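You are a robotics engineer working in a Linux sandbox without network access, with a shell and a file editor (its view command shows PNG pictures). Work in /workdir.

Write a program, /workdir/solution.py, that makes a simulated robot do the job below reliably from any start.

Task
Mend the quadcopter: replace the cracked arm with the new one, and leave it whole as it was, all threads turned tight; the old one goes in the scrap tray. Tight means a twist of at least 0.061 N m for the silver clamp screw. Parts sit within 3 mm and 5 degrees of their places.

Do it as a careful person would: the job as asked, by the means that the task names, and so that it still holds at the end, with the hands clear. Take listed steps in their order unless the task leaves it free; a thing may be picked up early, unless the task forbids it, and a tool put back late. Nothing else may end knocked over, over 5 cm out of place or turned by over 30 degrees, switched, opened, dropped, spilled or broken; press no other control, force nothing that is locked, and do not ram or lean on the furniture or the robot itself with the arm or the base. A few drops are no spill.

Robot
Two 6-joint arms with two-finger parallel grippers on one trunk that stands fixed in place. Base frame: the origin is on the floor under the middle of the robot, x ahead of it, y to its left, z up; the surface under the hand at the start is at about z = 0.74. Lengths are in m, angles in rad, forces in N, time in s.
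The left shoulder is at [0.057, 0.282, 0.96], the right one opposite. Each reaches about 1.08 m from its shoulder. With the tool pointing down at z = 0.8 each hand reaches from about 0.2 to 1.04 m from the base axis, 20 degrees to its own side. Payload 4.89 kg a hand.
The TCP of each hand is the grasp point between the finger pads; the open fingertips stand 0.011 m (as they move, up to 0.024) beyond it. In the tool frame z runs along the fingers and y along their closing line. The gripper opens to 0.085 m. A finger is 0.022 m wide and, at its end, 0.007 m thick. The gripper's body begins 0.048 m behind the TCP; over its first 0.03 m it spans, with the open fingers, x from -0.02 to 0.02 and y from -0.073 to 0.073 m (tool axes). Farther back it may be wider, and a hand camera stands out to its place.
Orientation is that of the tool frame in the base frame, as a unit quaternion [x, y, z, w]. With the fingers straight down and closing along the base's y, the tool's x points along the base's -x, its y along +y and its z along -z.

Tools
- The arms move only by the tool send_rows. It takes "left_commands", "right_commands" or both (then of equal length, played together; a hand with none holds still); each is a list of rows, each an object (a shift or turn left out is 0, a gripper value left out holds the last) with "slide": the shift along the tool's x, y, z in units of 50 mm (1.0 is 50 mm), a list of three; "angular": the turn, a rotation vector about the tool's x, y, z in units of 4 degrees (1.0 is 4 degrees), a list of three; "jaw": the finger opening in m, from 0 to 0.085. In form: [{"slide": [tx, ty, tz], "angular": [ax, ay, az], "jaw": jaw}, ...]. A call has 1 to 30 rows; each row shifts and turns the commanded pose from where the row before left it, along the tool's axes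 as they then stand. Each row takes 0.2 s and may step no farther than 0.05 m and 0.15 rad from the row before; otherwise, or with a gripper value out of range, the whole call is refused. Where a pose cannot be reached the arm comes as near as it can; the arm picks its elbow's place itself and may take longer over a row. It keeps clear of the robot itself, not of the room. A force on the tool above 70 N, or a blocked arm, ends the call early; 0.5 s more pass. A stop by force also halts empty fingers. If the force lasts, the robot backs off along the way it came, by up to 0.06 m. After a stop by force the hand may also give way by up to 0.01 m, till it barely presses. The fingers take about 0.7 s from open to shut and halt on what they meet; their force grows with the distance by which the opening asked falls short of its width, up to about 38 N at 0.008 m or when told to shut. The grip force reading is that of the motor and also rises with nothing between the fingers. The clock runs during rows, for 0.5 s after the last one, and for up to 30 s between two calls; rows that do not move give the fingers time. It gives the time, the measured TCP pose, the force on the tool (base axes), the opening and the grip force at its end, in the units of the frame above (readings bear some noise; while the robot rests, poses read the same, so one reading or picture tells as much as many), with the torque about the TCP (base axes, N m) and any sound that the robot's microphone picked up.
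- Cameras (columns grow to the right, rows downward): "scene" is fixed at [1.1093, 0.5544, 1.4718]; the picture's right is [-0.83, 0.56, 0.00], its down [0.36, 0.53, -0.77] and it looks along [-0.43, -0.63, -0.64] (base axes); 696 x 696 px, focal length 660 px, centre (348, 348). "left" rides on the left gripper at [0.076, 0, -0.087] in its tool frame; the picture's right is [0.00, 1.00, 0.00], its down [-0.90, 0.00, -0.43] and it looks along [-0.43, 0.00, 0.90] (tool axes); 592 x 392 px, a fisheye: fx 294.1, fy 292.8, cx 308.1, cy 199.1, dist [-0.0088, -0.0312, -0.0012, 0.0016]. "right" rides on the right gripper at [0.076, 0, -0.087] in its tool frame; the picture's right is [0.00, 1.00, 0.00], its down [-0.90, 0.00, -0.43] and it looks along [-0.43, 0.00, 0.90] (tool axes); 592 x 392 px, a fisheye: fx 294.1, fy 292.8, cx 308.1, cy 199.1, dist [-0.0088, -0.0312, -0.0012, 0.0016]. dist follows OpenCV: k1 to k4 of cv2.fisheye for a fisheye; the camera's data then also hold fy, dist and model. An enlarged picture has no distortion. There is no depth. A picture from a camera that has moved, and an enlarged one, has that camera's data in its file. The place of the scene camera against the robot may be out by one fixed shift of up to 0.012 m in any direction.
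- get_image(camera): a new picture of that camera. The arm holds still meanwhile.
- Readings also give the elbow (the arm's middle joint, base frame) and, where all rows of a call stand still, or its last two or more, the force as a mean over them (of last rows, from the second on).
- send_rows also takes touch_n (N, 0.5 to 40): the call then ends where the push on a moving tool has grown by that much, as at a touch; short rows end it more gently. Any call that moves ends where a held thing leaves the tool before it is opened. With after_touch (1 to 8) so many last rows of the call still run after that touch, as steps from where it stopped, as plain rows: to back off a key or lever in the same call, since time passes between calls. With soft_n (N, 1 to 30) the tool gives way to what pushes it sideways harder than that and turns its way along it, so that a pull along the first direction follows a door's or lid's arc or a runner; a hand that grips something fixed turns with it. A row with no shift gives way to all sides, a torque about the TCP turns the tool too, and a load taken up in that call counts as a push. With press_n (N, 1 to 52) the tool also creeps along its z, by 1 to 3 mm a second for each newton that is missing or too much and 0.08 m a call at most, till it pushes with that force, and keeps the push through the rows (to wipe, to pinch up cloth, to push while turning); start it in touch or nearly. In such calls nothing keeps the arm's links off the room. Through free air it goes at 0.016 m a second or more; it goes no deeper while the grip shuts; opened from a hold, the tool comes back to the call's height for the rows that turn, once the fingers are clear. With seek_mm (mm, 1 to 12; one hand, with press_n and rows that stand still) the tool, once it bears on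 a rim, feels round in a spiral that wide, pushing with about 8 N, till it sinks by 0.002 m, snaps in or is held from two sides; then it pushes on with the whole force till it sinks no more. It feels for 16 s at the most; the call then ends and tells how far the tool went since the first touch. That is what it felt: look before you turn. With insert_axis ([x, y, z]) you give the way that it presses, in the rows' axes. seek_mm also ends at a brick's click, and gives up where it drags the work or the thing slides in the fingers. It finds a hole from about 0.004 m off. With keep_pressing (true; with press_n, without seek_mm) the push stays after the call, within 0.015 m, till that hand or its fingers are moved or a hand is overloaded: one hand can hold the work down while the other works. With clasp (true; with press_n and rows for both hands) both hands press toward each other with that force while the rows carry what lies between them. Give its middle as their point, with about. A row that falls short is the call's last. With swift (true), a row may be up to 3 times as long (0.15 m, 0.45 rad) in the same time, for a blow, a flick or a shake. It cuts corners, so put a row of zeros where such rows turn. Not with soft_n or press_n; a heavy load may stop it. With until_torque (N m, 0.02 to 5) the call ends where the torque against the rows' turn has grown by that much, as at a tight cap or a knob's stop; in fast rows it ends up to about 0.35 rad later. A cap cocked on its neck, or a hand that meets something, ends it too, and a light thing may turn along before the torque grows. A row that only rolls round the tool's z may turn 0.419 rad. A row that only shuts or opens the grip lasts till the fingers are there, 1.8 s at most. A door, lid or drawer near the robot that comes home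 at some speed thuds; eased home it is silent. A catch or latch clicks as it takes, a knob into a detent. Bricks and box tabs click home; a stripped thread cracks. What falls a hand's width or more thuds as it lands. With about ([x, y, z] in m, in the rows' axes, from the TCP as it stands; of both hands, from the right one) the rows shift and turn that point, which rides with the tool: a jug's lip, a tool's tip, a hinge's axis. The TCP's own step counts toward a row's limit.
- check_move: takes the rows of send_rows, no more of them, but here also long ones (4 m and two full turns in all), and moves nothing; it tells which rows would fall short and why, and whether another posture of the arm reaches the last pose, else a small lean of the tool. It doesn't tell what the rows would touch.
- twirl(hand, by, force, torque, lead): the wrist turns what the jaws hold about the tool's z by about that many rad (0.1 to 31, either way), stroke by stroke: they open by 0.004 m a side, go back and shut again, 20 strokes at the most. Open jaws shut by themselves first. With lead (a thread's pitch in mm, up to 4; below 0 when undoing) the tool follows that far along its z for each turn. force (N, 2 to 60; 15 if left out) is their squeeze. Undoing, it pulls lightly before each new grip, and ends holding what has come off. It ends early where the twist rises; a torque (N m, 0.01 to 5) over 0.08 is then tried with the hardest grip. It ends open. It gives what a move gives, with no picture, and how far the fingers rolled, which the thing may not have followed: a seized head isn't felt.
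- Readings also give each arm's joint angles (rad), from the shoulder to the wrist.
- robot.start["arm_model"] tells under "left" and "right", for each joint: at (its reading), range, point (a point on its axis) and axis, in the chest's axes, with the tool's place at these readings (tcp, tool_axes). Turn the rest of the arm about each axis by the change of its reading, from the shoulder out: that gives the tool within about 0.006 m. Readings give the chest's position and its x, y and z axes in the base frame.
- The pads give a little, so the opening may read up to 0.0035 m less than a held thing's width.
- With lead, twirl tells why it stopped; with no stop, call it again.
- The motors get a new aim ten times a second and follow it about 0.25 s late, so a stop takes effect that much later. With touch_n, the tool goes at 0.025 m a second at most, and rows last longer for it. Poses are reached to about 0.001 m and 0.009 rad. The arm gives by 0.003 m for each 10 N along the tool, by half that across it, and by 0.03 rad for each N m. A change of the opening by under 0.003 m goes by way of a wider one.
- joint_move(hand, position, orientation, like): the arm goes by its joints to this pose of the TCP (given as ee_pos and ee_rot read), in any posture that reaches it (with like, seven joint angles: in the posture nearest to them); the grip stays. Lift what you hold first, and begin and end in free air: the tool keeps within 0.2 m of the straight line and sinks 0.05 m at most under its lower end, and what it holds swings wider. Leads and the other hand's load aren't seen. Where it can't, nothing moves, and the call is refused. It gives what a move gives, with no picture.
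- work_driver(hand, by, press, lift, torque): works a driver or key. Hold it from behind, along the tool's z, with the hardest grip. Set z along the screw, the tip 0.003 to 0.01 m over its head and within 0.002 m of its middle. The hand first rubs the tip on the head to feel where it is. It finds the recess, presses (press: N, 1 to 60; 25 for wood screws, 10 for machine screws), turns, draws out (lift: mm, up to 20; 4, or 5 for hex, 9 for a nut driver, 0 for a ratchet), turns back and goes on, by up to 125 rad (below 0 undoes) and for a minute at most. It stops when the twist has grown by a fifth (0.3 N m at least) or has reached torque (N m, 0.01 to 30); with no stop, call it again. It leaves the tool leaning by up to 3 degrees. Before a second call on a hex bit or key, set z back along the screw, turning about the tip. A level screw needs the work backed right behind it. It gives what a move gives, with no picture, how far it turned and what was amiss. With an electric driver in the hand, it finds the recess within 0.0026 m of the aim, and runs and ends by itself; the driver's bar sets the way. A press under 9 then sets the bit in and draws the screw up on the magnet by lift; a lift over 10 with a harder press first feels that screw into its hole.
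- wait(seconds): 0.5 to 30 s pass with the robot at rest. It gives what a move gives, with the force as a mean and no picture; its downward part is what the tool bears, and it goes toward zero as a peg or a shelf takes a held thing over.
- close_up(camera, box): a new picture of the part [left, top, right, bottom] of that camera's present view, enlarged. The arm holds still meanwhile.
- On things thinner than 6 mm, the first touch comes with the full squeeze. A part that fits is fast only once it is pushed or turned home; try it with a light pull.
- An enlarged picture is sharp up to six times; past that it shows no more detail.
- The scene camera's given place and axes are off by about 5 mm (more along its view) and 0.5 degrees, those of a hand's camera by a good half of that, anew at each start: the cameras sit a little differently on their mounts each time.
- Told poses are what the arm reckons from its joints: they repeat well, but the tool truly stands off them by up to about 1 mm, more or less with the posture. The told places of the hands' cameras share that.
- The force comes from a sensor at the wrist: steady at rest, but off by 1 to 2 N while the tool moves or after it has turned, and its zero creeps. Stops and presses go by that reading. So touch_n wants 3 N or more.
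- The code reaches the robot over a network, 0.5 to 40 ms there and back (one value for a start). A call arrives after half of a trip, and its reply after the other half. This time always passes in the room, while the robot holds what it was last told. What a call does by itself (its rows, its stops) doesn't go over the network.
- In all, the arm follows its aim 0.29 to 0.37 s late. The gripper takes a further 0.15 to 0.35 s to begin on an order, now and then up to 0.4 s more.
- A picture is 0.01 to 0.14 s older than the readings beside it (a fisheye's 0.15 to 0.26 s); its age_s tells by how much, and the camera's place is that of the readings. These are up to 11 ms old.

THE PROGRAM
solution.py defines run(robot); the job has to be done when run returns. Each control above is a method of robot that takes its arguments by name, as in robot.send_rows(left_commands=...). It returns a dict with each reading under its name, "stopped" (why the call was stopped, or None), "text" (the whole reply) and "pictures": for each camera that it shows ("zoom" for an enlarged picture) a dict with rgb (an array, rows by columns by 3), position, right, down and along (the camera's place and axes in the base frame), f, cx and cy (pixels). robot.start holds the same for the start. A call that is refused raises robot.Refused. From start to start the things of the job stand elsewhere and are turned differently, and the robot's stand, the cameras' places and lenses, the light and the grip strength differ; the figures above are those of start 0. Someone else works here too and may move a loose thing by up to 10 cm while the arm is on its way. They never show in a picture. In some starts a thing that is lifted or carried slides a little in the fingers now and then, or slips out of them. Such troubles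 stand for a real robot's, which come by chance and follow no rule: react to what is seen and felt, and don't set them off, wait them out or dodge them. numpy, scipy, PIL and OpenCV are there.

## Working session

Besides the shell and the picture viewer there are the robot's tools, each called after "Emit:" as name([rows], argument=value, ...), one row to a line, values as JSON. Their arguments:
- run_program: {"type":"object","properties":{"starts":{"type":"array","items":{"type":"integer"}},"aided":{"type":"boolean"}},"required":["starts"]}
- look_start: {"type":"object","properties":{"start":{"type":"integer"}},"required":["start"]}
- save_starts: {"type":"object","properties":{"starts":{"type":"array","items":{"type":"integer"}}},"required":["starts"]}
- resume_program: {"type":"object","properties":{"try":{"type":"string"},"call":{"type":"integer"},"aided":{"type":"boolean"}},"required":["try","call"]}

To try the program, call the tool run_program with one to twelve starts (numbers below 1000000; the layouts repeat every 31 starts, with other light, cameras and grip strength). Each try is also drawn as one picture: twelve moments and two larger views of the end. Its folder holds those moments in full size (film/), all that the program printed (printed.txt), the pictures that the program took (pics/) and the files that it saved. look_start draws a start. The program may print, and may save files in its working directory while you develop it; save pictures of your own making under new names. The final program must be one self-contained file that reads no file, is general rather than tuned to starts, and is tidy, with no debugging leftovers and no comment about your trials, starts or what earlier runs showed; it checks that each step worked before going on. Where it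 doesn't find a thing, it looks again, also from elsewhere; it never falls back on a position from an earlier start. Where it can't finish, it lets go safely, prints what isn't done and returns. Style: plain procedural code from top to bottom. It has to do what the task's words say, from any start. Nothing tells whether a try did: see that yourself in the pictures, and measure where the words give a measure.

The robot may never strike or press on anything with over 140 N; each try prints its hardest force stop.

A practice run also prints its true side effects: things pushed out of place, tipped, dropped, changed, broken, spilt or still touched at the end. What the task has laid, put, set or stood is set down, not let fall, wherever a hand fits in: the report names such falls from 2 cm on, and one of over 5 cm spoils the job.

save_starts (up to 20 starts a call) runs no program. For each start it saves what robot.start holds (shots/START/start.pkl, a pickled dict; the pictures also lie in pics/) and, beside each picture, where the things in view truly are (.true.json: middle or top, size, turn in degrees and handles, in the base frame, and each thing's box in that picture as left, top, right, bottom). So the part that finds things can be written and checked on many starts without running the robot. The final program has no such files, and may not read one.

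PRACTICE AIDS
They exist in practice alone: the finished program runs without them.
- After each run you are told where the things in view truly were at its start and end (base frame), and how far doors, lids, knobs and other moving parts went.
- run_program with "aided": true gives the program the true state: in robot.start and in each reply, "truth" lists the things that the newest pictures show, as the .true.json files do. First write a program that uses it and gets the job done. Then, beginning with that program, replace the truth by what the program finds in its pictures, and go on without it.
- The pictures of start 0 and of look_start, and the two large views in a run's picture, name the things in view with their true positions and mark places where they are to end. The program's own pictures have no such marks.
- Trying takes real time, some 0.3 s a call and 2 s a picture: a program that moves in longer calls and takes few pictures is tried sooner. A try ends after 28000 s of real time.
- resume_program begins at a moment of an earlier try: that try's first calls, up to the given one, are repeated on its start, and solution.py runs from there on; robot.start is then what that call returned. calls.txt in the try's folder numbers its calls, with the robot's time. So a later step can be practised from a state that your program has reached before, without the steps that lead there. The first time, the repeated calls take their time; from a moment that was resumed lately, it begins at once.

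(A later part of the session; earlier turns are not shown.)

View /workdir/dev/t.png

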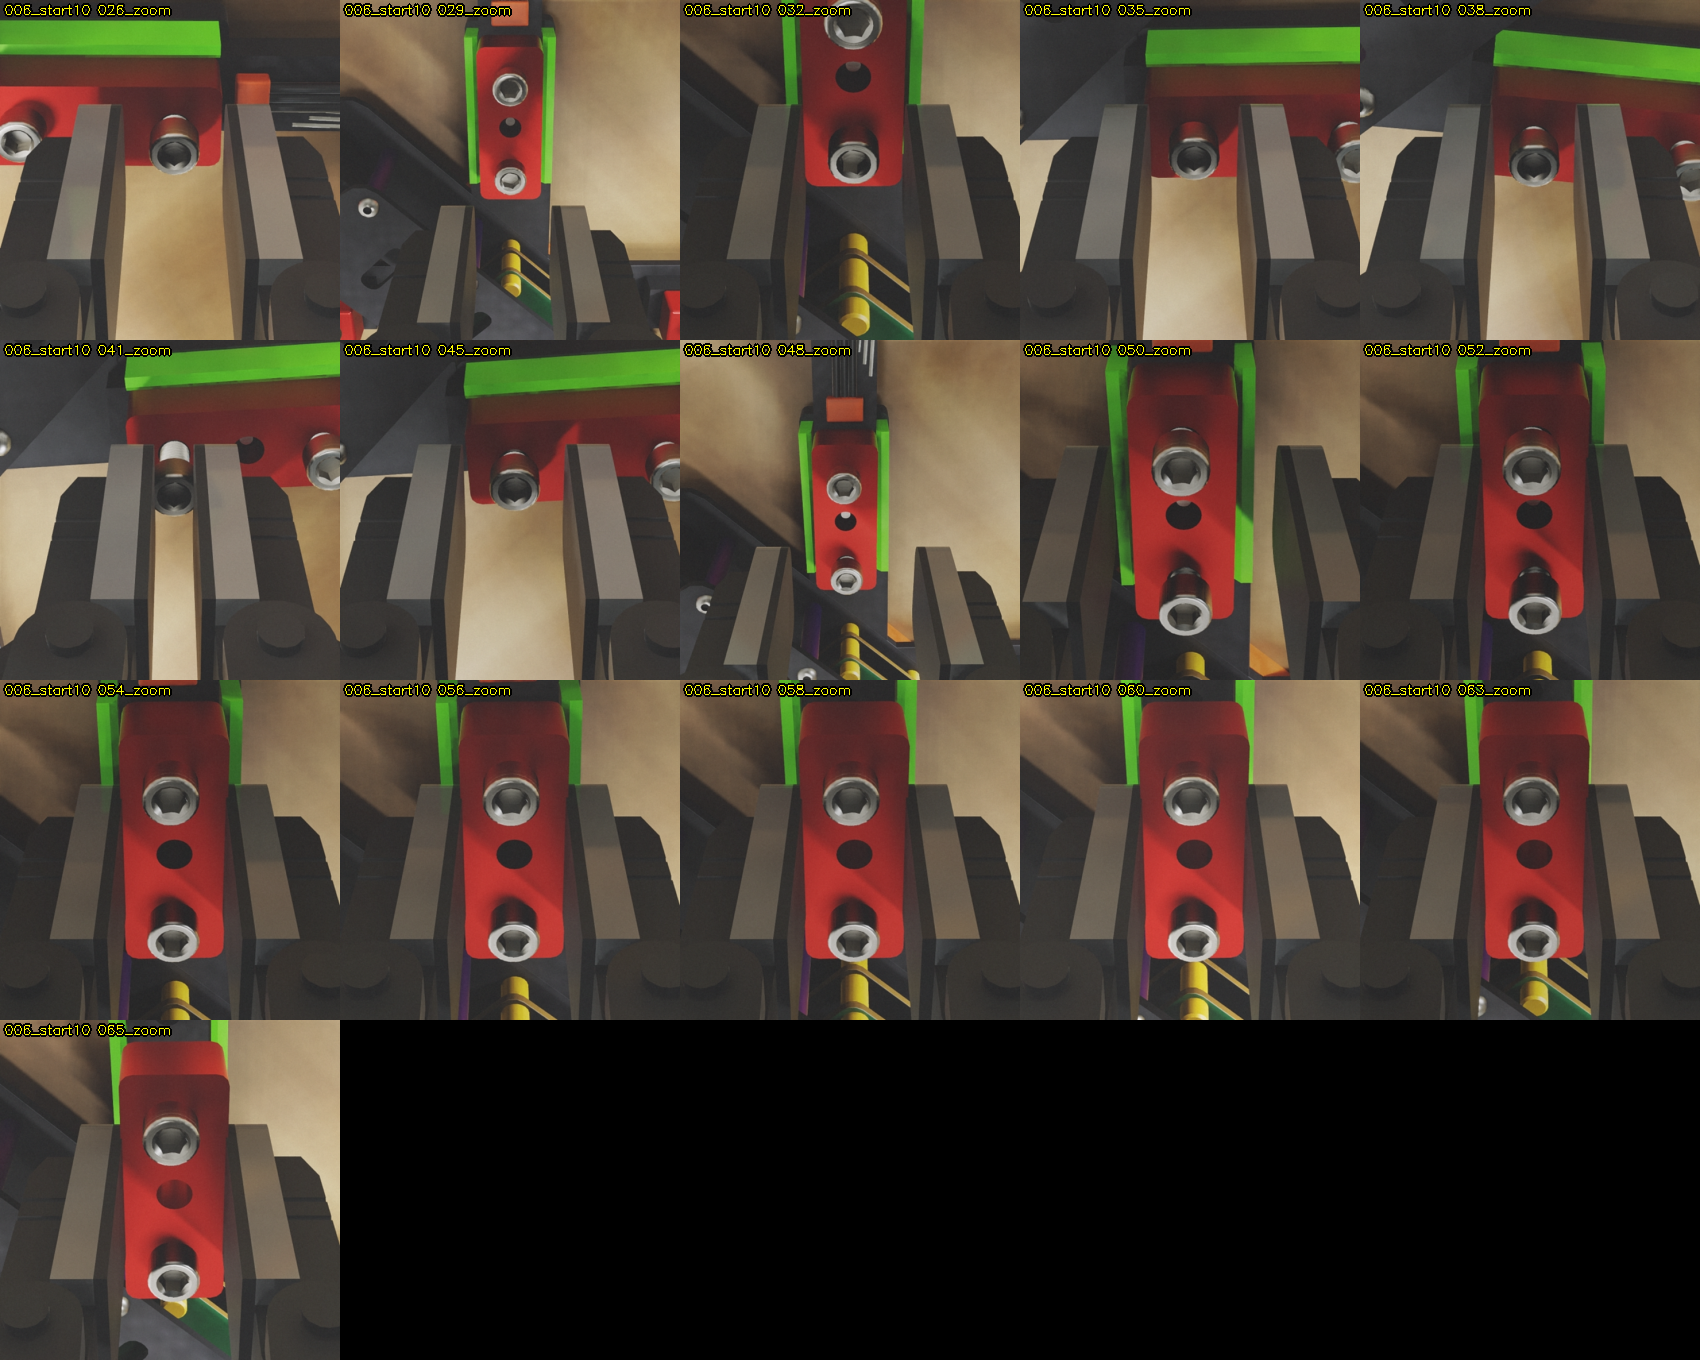

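```bash
cd /workdir; cat > dev/base.py <<'E'
import numpy as np, cv2, pickle
from scipy.spatial.transform import Rotation as Rot
S={'cmd':{}}
Z=np.array([0,0,1.])
FLIP=np.diag([-1.,1,-1])
def frame(yaw,lean=(0,0,0)):
    return (Rot.from_rotvec(lean)*Rot.from_euler('z',yaw)).as_matrix()@FLIP
def pose(h):
    r=S['last']; return np.array(r[h+'_ee_pos']),Rot.from_quat(r[h+'_ee_rot']).as_matrix()
def azim(h,p):
    sg=1 if h=='left' else -1
    d=np.array(p[:2])-[0.06,0.42*sg]
    return np.arctan2(d[1],d[0])+sg*np.arcsin(0.1333/np.linalg.norm(d))
def wrap(a): return (a+np.pi)%(2*np.pi)-np.pi
def sync(h):
    p,R=pose(h); z=-R[:,2]; ax=np.cross(Z,z); n=np.linalg.norm(ax)
    lean=ax/n*np.arcsin(n) if n>1e-9 else np.zeros(3)
    M=Rot.from_rotvec(-lean).as_matrix()@R@FLIP
    a=azim(h,p); yaw=a+wrap(np.arctan2(M[1,0],M[0,0])-a)
    S['cmd'][h]=(p,yaw,lean)
def init(robot):
    S['robot']=robot;S['last']=robot.start
    if 'left_ee_pos' not in robot.start: call('wait',seconds=0.5)
    for h in ('left','right'): sync(h)
def call(name,**k):
    r=getattr(S['robot'],name)(**k)
    S['n']=S.get('n',0)+1
    if 'left_ee_pos' in r: S['last']=r
    if name in('twirl','joint_move'): sync(k['hand'])
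    return r
def leg(h,p=None,yaw=None,lean=None,step=0.045,jaw=None,turn=None):
    p0,y0,l0=S['cmd'][h]
    p=p0 if p is None else np.array(p,float); yaw=y0 if yaw is None else yaw; lean=l0 if lean is None else np.array(lean,float)
    dl=np.linalg.norm(lean-l0)
    if turn is None: turn=0.41 if dl<1e-9 and (S.get('mix') or np.linalg.norm(p-p0)<1e-9) else 0.145
    n=int(max(1,np.ceil(np.linalg.norm(p-p0)/step),np.ceil((abs(yaw-y0)+dl)/turn)))
    out=[];R=frame(y0,l0)
    for i in range(1,n+1):
        Q=frame(y0+(yaw-y0)*i/n,l0+(lean-l0)*i/n)
        row={'slide':np.round(R.T@(p-p0)/n/0.05,7).tolist(),'angular':np.round(Rot.from_matrix(R.T@Q).as_rotvec()/np.radians(4),7).tolist()}
        if jaw is not None: row['jaw']=jaw
        out.append(row);R=Q
    S['cmd'][h]=(p,yaw,lean)
    return out
def send(h,rows,tag='rows',**k):
    for i in range(0,len(rows),30):
        r=call('send_rows',**{h+'_commands':rows[i:i+30]},**k)
        if r['stopped']: break
    q,Q=pose(h);p,y,l=S['cmd'][h]
    brief(f'{tag} err {np.round((q-p)*1e3,1)} deg {np.round(np.degrees(Rot.from_matrix(Q@frame(y,l).T).as_rotvec()),1)}',r,h)
    if r['stopped'] or 'press_n' in k:
        sync(h); q,y2,_=S['cmd'][h]; S['cmd'][h]=(np.array([p[0],p[1],q[2]]) if np.linalg.norm((q-p)[:2])<0.001 else q,y2 if abs(y2-y)>0.01 else y,l)
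    return r
def move(h,p=None,yaw=None,lean=None,step=0.045,jaw=None,turn=None,**k):
    return send(h,leg(h,p,yaw,lean,step,jaw,turn),'move',**k)
def brief(tag,r,h='left'):
    extra=[l[:90] for l in r['text'].split('\n') if not l.startswith(('left','right','chest','clock'))]
    print(S['n'],tag,'t',r['clock'],'p',r[h+'_ee_pos'],'F',r[h+'_ft_force'],'Tz',r[h+'_ft_torque'][2],'w',r[h+'_width'],'g',r[h+'_finger_force'],'j6',r[h+'_joint angles'][-1],extra or '')
def still(h,n=1,**k): return send(h,[{'slide':[0,0,0]}]*n,'still',**k)
def jaw(h,w): return send(h,[{'jaw':w}],'jaw')
def show(r):
    print('   TRUTH',' '.join(f"{t['name'][:3]}{t['centre']}/{t['yaw']:.0f}/{t['tilt']}" for t in r.get('truth',[]) if 'centre' in t and any(n in t['name'] for n in ('clamp','arm','quad'))).replace(', ',','))
def pix(h,P):
    p,R=pose(h); v=R.T@(np.array(P)-p)-[0.076,0,-0.087]
    c=np.array([v[1],v@[-0.902,0,-0.431],v@[-0.431,0,0.902]]); r=np.hypot(c[0],c[1]); th=np.arctan2(r,c[2])
    return np.array([305,198])+294*th*c[:2]/max(r,1e-9),np.linalg.norm(v)
def zoom(h,name,P=None,size=0.07,t=True):
    if P is None: box=[248,190,368,310]
    else:
        c,d=pix(h,P); a=min(195,294*size/2/d); c=np.clip(c,a,np.array([592,392])-a); box=[int(c[0]-a),int(c[1]-a),int(c[0]-a)+int(2*a),int(c[1]-a)+int(2*a)]
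    r=call('close_up',camera=h,box=box)
    keep(h,name,r,'zoom')
    if t: show(r)
    return r
def wide(h,name):
    r=call('get_image',camera=h); keep(h,name,r,h); return r
def keep(h,name,r,k):
    pic=dict(r['pictures'][k]); pic['tcp']=pose(h)[0];pic['R']=pose(h)[1];pic['truth']=r.get('truth');pic['w']=S['last'][h+'_width']
    pickle.dump(pic,open(f"k{S['n']:03d}_{name}.pkl",'wb')); cv2.imwrite(f"k{S['n']:03d}_{name}.png",pic['rgb'][:,:,::-1])
def thing(r,name):
    return [t for t in r['truth'] if t['name']==name and 'centre' in t]
E
cat dev/base.py > solution.py; cat >> solution.py <<'E'
def run(robot):
    init(robot); h='left'
    t=thing(robot.start,'red arm clamp')[0]; c=np.array(t['centre']); c[2]=0.78; a=np.radians(t['yaw']); u=np.array([np.cos(a),np.sin(a),0]); v=np.cross(Z,u)
    y0=wrap(a+np.pi)
    move('right',[0.4,-0.45,1.05])
    move(h,c+Z*0.15,y0,(0,0,0),jaw=0.06); r=wide(h,'over')
    try:
        robot.check_move(left_commands=[{'slide':[0.2,0,0.1],'angular':[0,0,5.5]}]); robot.send_rows(left_commands=[{'slide':[0.2,0,0.1],'angular':[0,0,5.5]},{'angular':[0,0,-5.5]},{'slide':[-0.2,0,-0.1]}]); S['mix']=True
    except robot.Refused as e: print('refused',e)
    move(h,c+Z*0.11,y0); r=zoom(h,'cal',c)
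    q=[np.array(x['centre']) for x in thing(r,'silver clamp screw')]+[np.array(x['centre']) for x in thing(r,'red arm clamp')]+[np.array(x['centre'])+u*0.069 for x in thing(r,'long-range quadcopter')]
    c=np.mean(q,0); c[2]=0.78; print('c',c,S.get('mix'))
    for z,dy in ((0.045,0),(0.045,-90),(0.045,-180),(0.11,-180)):
        move(h,c+Z*z,y0+np.radians(dy)); zoom(h,'cal',c,t=False)
    for k in (1,-1):
        s=c+u*0.013*k; mid=azim(h,s)
        move(h,s+Z*0.04,mid-2.85,jaw=0.014)
        move(h,s+Z*0.020,step=0.007); zoom(h,'pre')
        for i in range(5):
            z=0.020+0.00072*(i+1)
            if S.get('mix'): rows=[{'jaw':0.0}]+leg(h,s+Z*z,mid+2.85)
            else: rows=[{'jaw':0.0}]+leg(h,None,mid)+leg(h,s+Z*z)+leg(h,None,mid+2.85)
            send(h,rows,'undo')
            if i<4: send(h,[{'jaw':0.013}]+leg(h,None,mid-2.85),'back')
        zoom(h,'undone')
        for dz in (0.001,0.002,0.004):
            move(h,s+Z*(z+dz))
        zoom(h,'pulled')
        move(h,s+Z*(z+0.001)); jaw(h,0.014); zoom(h,'released')
        move(h,s+Z*0.04)
    move(h,c+Z*0.04,y0-np.pi,jaw=0.026); zoom(h,'loose',c)
    move(h,c+Z*0.012,step=0.007); jaw(h,0.0); zoom(h,'clamp')
    for dz in (0.002,0.004,0.005,0.006,0.008,0.012):
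        move(h,c+Z*(0.012+dz),step=0.002)
        if dz in (0.006,0.012): zoom(h,'lift')
    move(h,c+Z*0.04,step=0.005); zoom(h,'lifted')
    park=c+u*0.006-v*0.055
    move(h,park+Z*0.04,step=0.015)
    move(h,park+Z*0.008,step=0.01)
    move(h,park-Z*0.01,step=0.002,touch_n=3); zoom(h,'parked')
    jaw(h,0.026); move(h,park+Z*0.04,step=0.015); zoom(h,'parked',park-Z*0.02)
    g=c+u*0.043
    move(h,g+Z*0.04); zoom(h,'oldarm',c-Z*0.016)
    move(h,g-Z*0.002,step=0.01); jaw(h,0.0); zoom(h,'oldgrip',c-Z*0.016)
    for dz in (0.003,0.008,0.014):
        move(h,g+Z*(dz-0.002),step=0.003)
    zoom(h,'oldlift',c-Z*0.006)
    move(h,g+Z*0.05,step=0.01); zoom(h,'oldlift',c+Z*0.02,0.1)
    move(h,g+Z*0.05+u*0.1,step=0.03); wide(h,'carry')
    zoom(h,'seat',c-Z*0.02)
E
```

```text
(no output)
```

Emit:
run_program(starts=[10,3,6], aided=true)

```text
start 10: the program ran to its end; ended at 150 s after 95 calls; force stops 0; side effects: ra cracked is still touched; picture: runs/007_start10/film.png
truly, at the start (base frame, m): new arm middle [0.65, -0.105, 0.766], turned 71.0 degrees; red arm clamp middle [0.644, 0.071, 0.769], turned -135.0 degrees; silver clamp screw middle [0.653, 0.08, 0.766], turned -90.0 degrees; silver clamp screw middle [0.635, 0.062, 0.766], turned -90.0 degrees; cracked arm middle [0.615, 0.042, 0.772], turned -135.0 degrees; scrap tray top [0.784, -0.132, 0.744], turned -93.0 degrees; yellow hex driver middle [0.703, 0.325, 0.815], turned -90.0 degrees; scrap tray middle [0.784, -0.132, 0.755], turned -93.0 degrees; long-range quadcopter middle [0.693, 0.12, 0.778], turned -90.0 degrees
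truly, at the end (base frame, m): new arm middle [0.65, -0.105, 0.766], turned 71.0 degrees; red arm clamp middle [0.6, 0.105, 0.751], turned -135.0 degrees; silver clamp screw middle [0.609, 0.114, 0.759], turned 115.0 degrees; silver clamp screw middle [0.591, 0.096, 0.759], turned 111.0 degrees; cracked arm middle [0.544, -0.029, 0.824], turned -135.0 degrees; scrap tray top [0.784, -0.132, 0.744], turned -93.0 degrees; long-range quadcopter middle [0.693, 0.12, 0.778], turned -90.0 degrees; scrap tray middle [0.784, -0.132, 0.755], turned -93.0 degrees; yellow hex driver middle [0.703, 0.325, 0.815], turned -90.0 degrees; leaflet middle [0.963, 0.131, 0.873], turned -88.0 degrees
.772]/-135/0 lon[0.693,0.12,0.778]/-90/0
77 jaw err [-0.1  0.   0. ] deg [-0.2  0.2  0.4] t 137.7 p [0.5999, 0.1047, 0.7741] F [-0.2, 0.1, 0.0] Tz 0.01 w 0.0263 g 0.0 j6 -2.039 
78 move err [-0.5  0.4 -0.2] deg [-0.2  0.2  0.4] t 139.2 p [0.6004, 0.1061, 0.8198] F [0.0, 0.0, -0.7] Tz 0.0 w 0.0263 g 0.0 j6 -2.04 
   TRUTH new[0.65,-0.105,0.766]/71/0 red[0.6,0.105,0.751]/-135/0 sil[0.609,0.114,0.759]/115/0 sil[0.591,0.096,0.759]/111/0 cra[0.615,0.042,0.772]/-135/0 lon[0.693,0.12,0.778]/-90/0
80 move err [ 0.2  0.4 -0.1] deg [0.1 0.1 0.3] t 140.3 p [0.6138, 0.041, 0.8199] F [0.1, 0.1, -0.9] Tz 0.02 w 0.0263 g 0.1 j6 -1.951 
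   TRUTH new[0.65,-0.105,0.766]/71/0 red[0.6,0.105,0.751]/-135/0 sil[0.609,0.114,0.759]/115/0 sil[0.591,0.096,0.759]/111/0 cra[0.615,0.042,0.772]/-135/0 lon[0.693,0.12,0.778]/-90/0
82 move err [0.2 0.2 0.1] deg [-0.1  0.2  0.4] t 142.0 p [0.6138, 0.0408, 0.7781] F [-0.2, 0.1, -0.3] Tz 0.0 w 0.0263 g 0.1 j6 -1.951 
83 jaw err [0.2 0.2 0.1] deg [-0.2  0.2  0.3] t 143.5 p [0.6138, 0.0408, 0.7781] F [0.4, -0.3, -0.4] Tz -0.01 w 0.016 g 40.7 j6 -1.953 
   TRUTH new[0.65,-0.105,0.766]/71/0 red[0.6,0.105,0.751]/-135/0 sil[0.609,0.114,0.759]/115/0 sil[0.591,0.096,0.759]/111/0 cra[0.615,0.042,0.772]/-135/0 lon[0.693,0.12,0.778]/-90/0
85 move err [-0.   0.2 -0.2] deg [-0.1  0.2  0.3] t 144.6 p [0.6136, 0.0408, 0.7808] F [0.5, -0.1, -1.3] Tz -0.03 w 0.016 g 40.6 j6 -1.951 
86 move err [0.1 0.3 0.2] deg [-0.1  0.2  0.3] t 145.6 p [0.6137, 0.0409, 0.7862] F [0.3, -0.3, -1.6] Tz -0.02 w 0.016 g 40.7 j6 -1.951 
87 move err [-0.   0.2 -0.2] deg [-0.1  0.2  0.4] t 146.9 p [0.6136, 0.0408, 0.7918] F [0.2, -0.4, -2.1] Tz 0.01 w 0.016 g 40.9 j6 -1.951 
   TRUTH new[0.65,-0.105,0.766]/71/0 red[0.6,0.105,0.751]/-135/0 sil[0.609,0.114,0.759]/115/0 sil[0.591,0.096,0.759]/111/0 cra[0.615,0.042,0.786]/-135/0 lon[0.693,0.12,0.778]/-90/0
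89 move err [ 0.1  0.4 -0.2] deg [-0.1  0.2  0.4] t 148.4 p [0.6137, 0.041, 0.8298] F [0.1, -0.2, -1.0] Tz -0.02 w 0.016 g 40.4 j6 -1.951 
   TRUTH new[0.65,-0.105,0.766]/71/0 red[0.6,0.105,0.751]/-135/0 sil[0.609,0.114,0.759]/115/0 sil[0.591,0.096,0.759]/111/0 cra[0.615,0.042,0.824]/-135/0 lon[0.693,0.12,0.778]/-90/0
91 move err [ 0.1 -0.2 -0.5] deg [-0.1  0.2  0.3] t 149.9 p [0.543, -0.0303, 0.8295] F [0.4, 0.4, -1.2] Tz -0.01 w 0.016 g 41.0 j6 -1.805 
   TRUTH new[0.65,-0.105,0.766]/71/0 red[0.6,0.105,0.751]/-135/0 sil[0.609,0.114,0.759]/115/0 sil[0.591,0.096,0.759]/111/0 cra[0.544,-0.029,0.824]/-135/0 lon[0.693,0.12,0.778]/-90/0

start 3: the program ran to its end; ended at 154 s after 95 calls; force stops 0; side effects: ra cracked is still touched; picture: runs/007_start3/film.png
truly, at the start (base frame, m): new arm middle [0.603, -0.125, 0.761], turned 72.0 degrees; red arm clamp middle [0.859, 0.019, 0.769], turned 180.0 degrees; silver clamp screw middle [0.872, 0.019, 0.766], turned -135.0 degrees; silver clamp screw middle [0.846, 0.019, 0.766], turned -135.0 degrees; cracked arm middle [0.818, 0.019, 0.772], turned 180.0 degrees; scrap tray top [0.796, -0.206, 0.744], turned -130.0 degrees; scrap tray middle [0.796, -0.206, 0.755], turned -130.0 degrees
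truly, at the end (base frame, m): new arm middle [0.603, -0.125, 0.761], turned 72.0 degrees; red arm clamp middle [0.853, 0.074, 0.751], turned 180.0 degrees; silver clamp screw middle [0.866, 0.074, 0.759], turned 55.0 degrees; silver clamp screw middle [0.84, 0.074, 0.759], turned 57.0 degrees; cracked arm middle [0.718, 0.019, 0.824], turned -180.0 degrees; scrap tray top [0.796, -0.206, 0.744], turned -130.0 degrees; long-range quadcopter middle [0.928, 0.019, 0.778], turned -135.0 degrees; scrap tray middle [0.796, -0.206, 0.755], turned -130.0 degrees; yellow hex driver middle [1.08, 0.157, 0.815], turned -135.0 degrees; leaflet middle [1.083, -0.185, 0.873], turned -135.0 degrees
8,0.019,0.778]/-135/0
77 jaw err [ 0.  -0.8  0. ] deg [ 0.1  0.  -0. ] t 141.2 p [0.853, 0.0732, 0.7735] F [0.7, -0.8, -0.3] Tz 0.0 w 0.0265 g 0.0 j6 -2.883 
78 move err [ 0.1 -0.9  0.2] deg [ 0.1  0.  -0. ] t 142.7 p [0.8531, 0.0731, 0.8202] F [0.7, 0.3, -0.6] Tz -0.02 w 0.0265 g 0.1 j6 -2.883 
   TRUTH new[0.603,-0.125,0.761]/72/6 red[0.853,0.074,0.751]/180/0 sil[0.866,0.074,0.759]/55/0 sil[0.84,0.074,0.759]/57/0 cra[0.818,0.018,0.772]/-180/0 lon[0.928,0.019,0.778]/-135/0
80 move err [-0.3 -0.4 -0.4] deg [ 0.2  0.  -0. ] t 143.8 p [0.8157, 0.0186, 0.8196] F [0.5, 0.4, -0.2] Tz -0.02 w 0.0265 g 0.1 j6 -2.808 
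   TRUTH new[0.603,-0.125,0.761]/72/6 red[0.853,0.074,0.751]/180/0 sil[0.866,0.074,0.759]/55/0 sil[0.84,0.074,0.759]/57/0 cra[0.818,0.018,0.772]/-180/0 lon[0.928,0.019,0.778]/-135/0
82 move err [-0.3 -1.1 -0.1] deg [ 0.1  0.  -0. ] t 145.5 p [0.8157, 0.0179, 0.7779] F [0.2, 0.2, 0.4] Tz 0.01 w 0.0265 g 0.0 j6 -2.808 
83 jaw err [-0.3 -1.1  0. ] deg [ 0.2  0.1 -0. ] t 147.0 p [0.8157, 0.0179, 0.778] F [0.7, 0.5, 0.1] Tz 0.01 w 0.0159 g 43.0 j6 -2.808 
   TRUTH new[0.603,-0.125,0.761]/72/6 red[0.853,0.074,0.751]/180/0 sil[0.866,0.074,0.759]/55/0 sil[0.84,0.074,0.759]/57/0 cra[0.818,0.018,0.772]/-180/0 lon[0.928,0.019,0.778]/-135/0
85 move err [-0.2 -1.   0.2] deg [ 0.1  0.  -0. ] t 148.1 p [0.8158, 0.018, 0.7812] F [0.1, -0.4, -1.2] Tz -0.01 w 0.0159 g 42.2 j6 -2.808 
86 move err [-0.3 -1.2 -0.1] deg [ 0.1  0.  -0. ] t 149.2 p [0.8157, 0.0178, 0.7859] F [-0.1, -0.2, -1.0] Tz -0.01 w 0.0159 g 42.6 j6 -2.808 
87 move err [-0.1 -1.  -0.2] deg [ 0.1  0.  -0. ] t 150.5 p [0.8159, 0.018, 0.7918] F [0.6, 0.5, -1.1] Tz -0.02 w 0.0159 g 43.0 j6 -2.808 
   TRUTH new[0.603,-0.125,0.761]/72/6 red[0.853,0.074,0.751]/180/0 sil[0.866,0.074,0.759]/55/0 sil[0.84,0.074,0.759]/57/0 cra[0.818,0.018,0.786]/-180/0 lon[0.928,0.019,0.778]/-135/0
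89 move err [-0.2 -0.8 -0.6] deg [ 0.1  0.  -0. ] t 152.0 p [0.8158, 0.0182, 0.8294] F [1.3, 0.3, -1.6] Tz -0.02 w 0.0159 g 43.0 j6 -2.808 
   TRUTH new[0.603,-0.125,0.761]/72/6 red[0.853,0.074,0.751]/180/0 sil[0.866,0.074,0.759]/55/0 sil[0.84,0.074,0.759]/57/0 cra[0.818,0.018,0.823]/-180/0 lon[0.928,0.019,0.778]/-135/0
91 move err [-0.2 -0.3 -0.6] deg [ 0.1  0.  -0. ] t 153.5 p [0.7158, 0.0187, 0.8294] F [0.9, 0.5, -0.6] Tz 0.0 w 0.0159 g 43.3 j6 -2.766 
   TRUTH new[0.603,-0.125,0.761]/72/6 red[0.853,0.074,0.751]/180/0 sil[0.866,0.074,0.759]/55/0 sil[0.84,0.074,0.759]/57/0 cra[0.718,0.019,0.824]/-180/0 lon[0.928,0.019,0.778]/-135/0

start 6: the program ran to its end; ended at 153 s after 95 calls; force stops 0; side effects: ra cracked is still touched; picture: runs/007_start6/film.png
truly, at the start (base frame, m): new arm middle [0.638, 0.006, 0.761], turned -51.0 degrees; red arm clamp middle [0.895, 0.125, 0.769], turned 180.0 degrees; silver clamp screw middle [0.908, 0.125, 0.766], turned -135.0 degrees; silver clamp screw middle [0.882, 0.125, 0.766], turned -135.0 degrees; cracked arm middle [0.854, 0.125, 0.772], turned 180.0 degrees; scrap tray top [0.777, -0.119, 0.744], turned -121.0 degrees; scrap tray middle [0.777, -0.119, 0.755], turned -121.0 degrees
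truly, at the end (base frame, m): new arm middle [0.638, 0.006, 0.761], turned -51.0 degrees; red arm clamp middle [0.888, 0.18, 0.751], turned -180.0 degrees; silver clamp screw middle [0.901, 0.18, 0.759], turned 62.0 degrees; silver clamp screw middle [0.875, 0.179, 0.759], turned 64.0 degrees; cracked arm middle [0.754, 0.124, 0.824], turned -180.0 degrees; scrap tray top [0.777, -0.119, 0.744], turned -121.0 degrees; long-range quadcopter middle [0.964, 0.125, 0.778], turned -135.0 degrees; scrap tray middle [0.777, -0.119, 0.755], turned -121.0 degrees; yellow hex driver middle [1.116, 0.263, 0.815], turned -135.0 degrees; leaflet middle [1.148, -0.077, 0.873], turned -133.0 degrees
,0.125,0.778]/-135/0
77 jaw err [-0.4 -0.1  0. ] deg [ 0.1 -0.2  0.3] t 140.5 p [0.8886, 0.1799, 0.7737] F [-0.1, 0.0, -0.9] Tz 0.0 w 0.0265 g 0.1 j6 -3.011 
78 move err [-0.6 -0.1 -0.6] deg [ 0.1 -0.2  0.3] t 141.9 p [0.8884, 0.1799, 0.8194] F [-0.5, 0.0, -0.9] Tz -0.02 w 0.0265 g 0.1 j6 -3.011 
   TRUTH new[0.638,0.006,0.761]/-51/6 red[0.888,0.18,0.751]/-180/0 sil[0.901,0.18,0.759]/62/0 sil[0.875,0.179,0.759]/64/0 cra[0.854,0.124,0.772]/-179/0 lon[0.964,0.125,0.778]/-135/0
80 move err [-0.9 -0.1 -0.6] deg [ 0.1 -0.3  0.3] t 143.1 p [0.8511, 0.1249, 0.8194] F [-0.2, 0.3, -0.6] Tz -0.01 w 0.0265 g 0.1 j6 -2.939 
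   TRUTH new[0.638,0.006,0.761]/-51/6 red[0.888,0.18,0.751]/-180/0 sil[0.901,0.18,0.759]/62/0 sil[0.875,0.179,0.759]/64/0 cra[0.854,0.124,0.772]/-179/0 lon[0.964,0.125,0.778]/-135/0
82 move err [-0.6 -0.2 -0.2] deg [ 0.1 -0.2  0.3] t 144.8 p [0.8514, 0.1248, 0.7778] F [0.3, 0.2, -0.2] Tz 0.01 w 0.0265 g 0.1 j6 -2.939 
83 jaw err [-0.6 -0.2  0. ] deg [ 0.1 -0.2  0.3] t 146.0 p [0.8514, 0.1248, 0.778] F [0.4, 0.0, -0.3] Tz 0.0 w 0.016 g 35.1 j6 -2.939 
   TRUTH new[0.638,0.006,0.761]/-51/6 red[0.888,0.18,0.751]/-180/0 sil[0.901,0.18,0.759]/62/0 sil[0.875,0.179,0.759]/64/0 cra[0.854,0.124,0.772]/-180/1 lon[0.964,0.125,0.778]/-135/0
85 move err [-0.8 -0.1 -0.5] deg [ 0.1 -0.2  0.3] t 147.1 p [0.8512, 0.1249, 0.7805] F [-0.2, -0.2, -1.6] Tz -0.01 w 0.016 g 35.0 j6 -2.939 
86 move err [-0.4  0.  -0.1] deg [ 0.1 -0.2  0.3] t 148.2 p [0.8516, 0.125, 0.7859] F [-0.1, -0.1, -1.2] Tz -0.02 w 0.016 g 34.8 j6 -2.939 
87 move err [-0.3 -0.1 -0.3] deg [ 0.1 -0.2  0.3] t 149.4 p [0.8517, 0.1249, 0.7917] F [0.3, 0.0, -1.1] Tz -0.04 w 0.016 g 34.4 j6 -2.939 
   TRUTH new[0.638,0.006,0.761]/-51/6 red[0.888,0.18,0.751]/-180/0 sil[0.901,0.18,0.759]/62/0 sil[0.875,0.179,0.759]/64/0 cra[0.854,0.124,0.786]/-180/1 lon[0.964,0.125,0.778]/-135/0
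89 move err [-0.6  0.   0.1] deg [ 0.1 -0.2  0.3] t 150.9 p [0.8514, 0.125, 0.8301] F [-0.8, 0.8, -1.3] Tz 0.0 w 0.016 g 35.0 j6 -2.939 
   TRUTH new[0.638,0.006,0.761]/-51/6 red[0.888,0.18,0.751]/-180/0 sil[0.901,0.18,0.759]/62/0 sil[0.875,0.179,0.759]/64/0 cra[0.854,0.124,0.824]/-180/1 lon[0.964,0.125,0.778]/-135/0
91 move err [-0.8 -0.1 -0.4] deg [ 0.1 -0.3  0.3] t 152.4 p [0.7512, 0.1249, 0.8296] F [-0.3, -0.2, -0.8] Tz 0.01 w 0.016 g 35.0 j6 -2.911 
   TRUTH new[0.638,0.006,0.761]/-51/6 red[0.888,0.18,0.751]/-180/0 sil[0.901,0.18,0.759]/62/0 sil[0.875,0.179,0.759]/64/0 cra[0.754,0.124,0.824]/-180/1 lon[0.964,0.125,0.778]/-135/0
```

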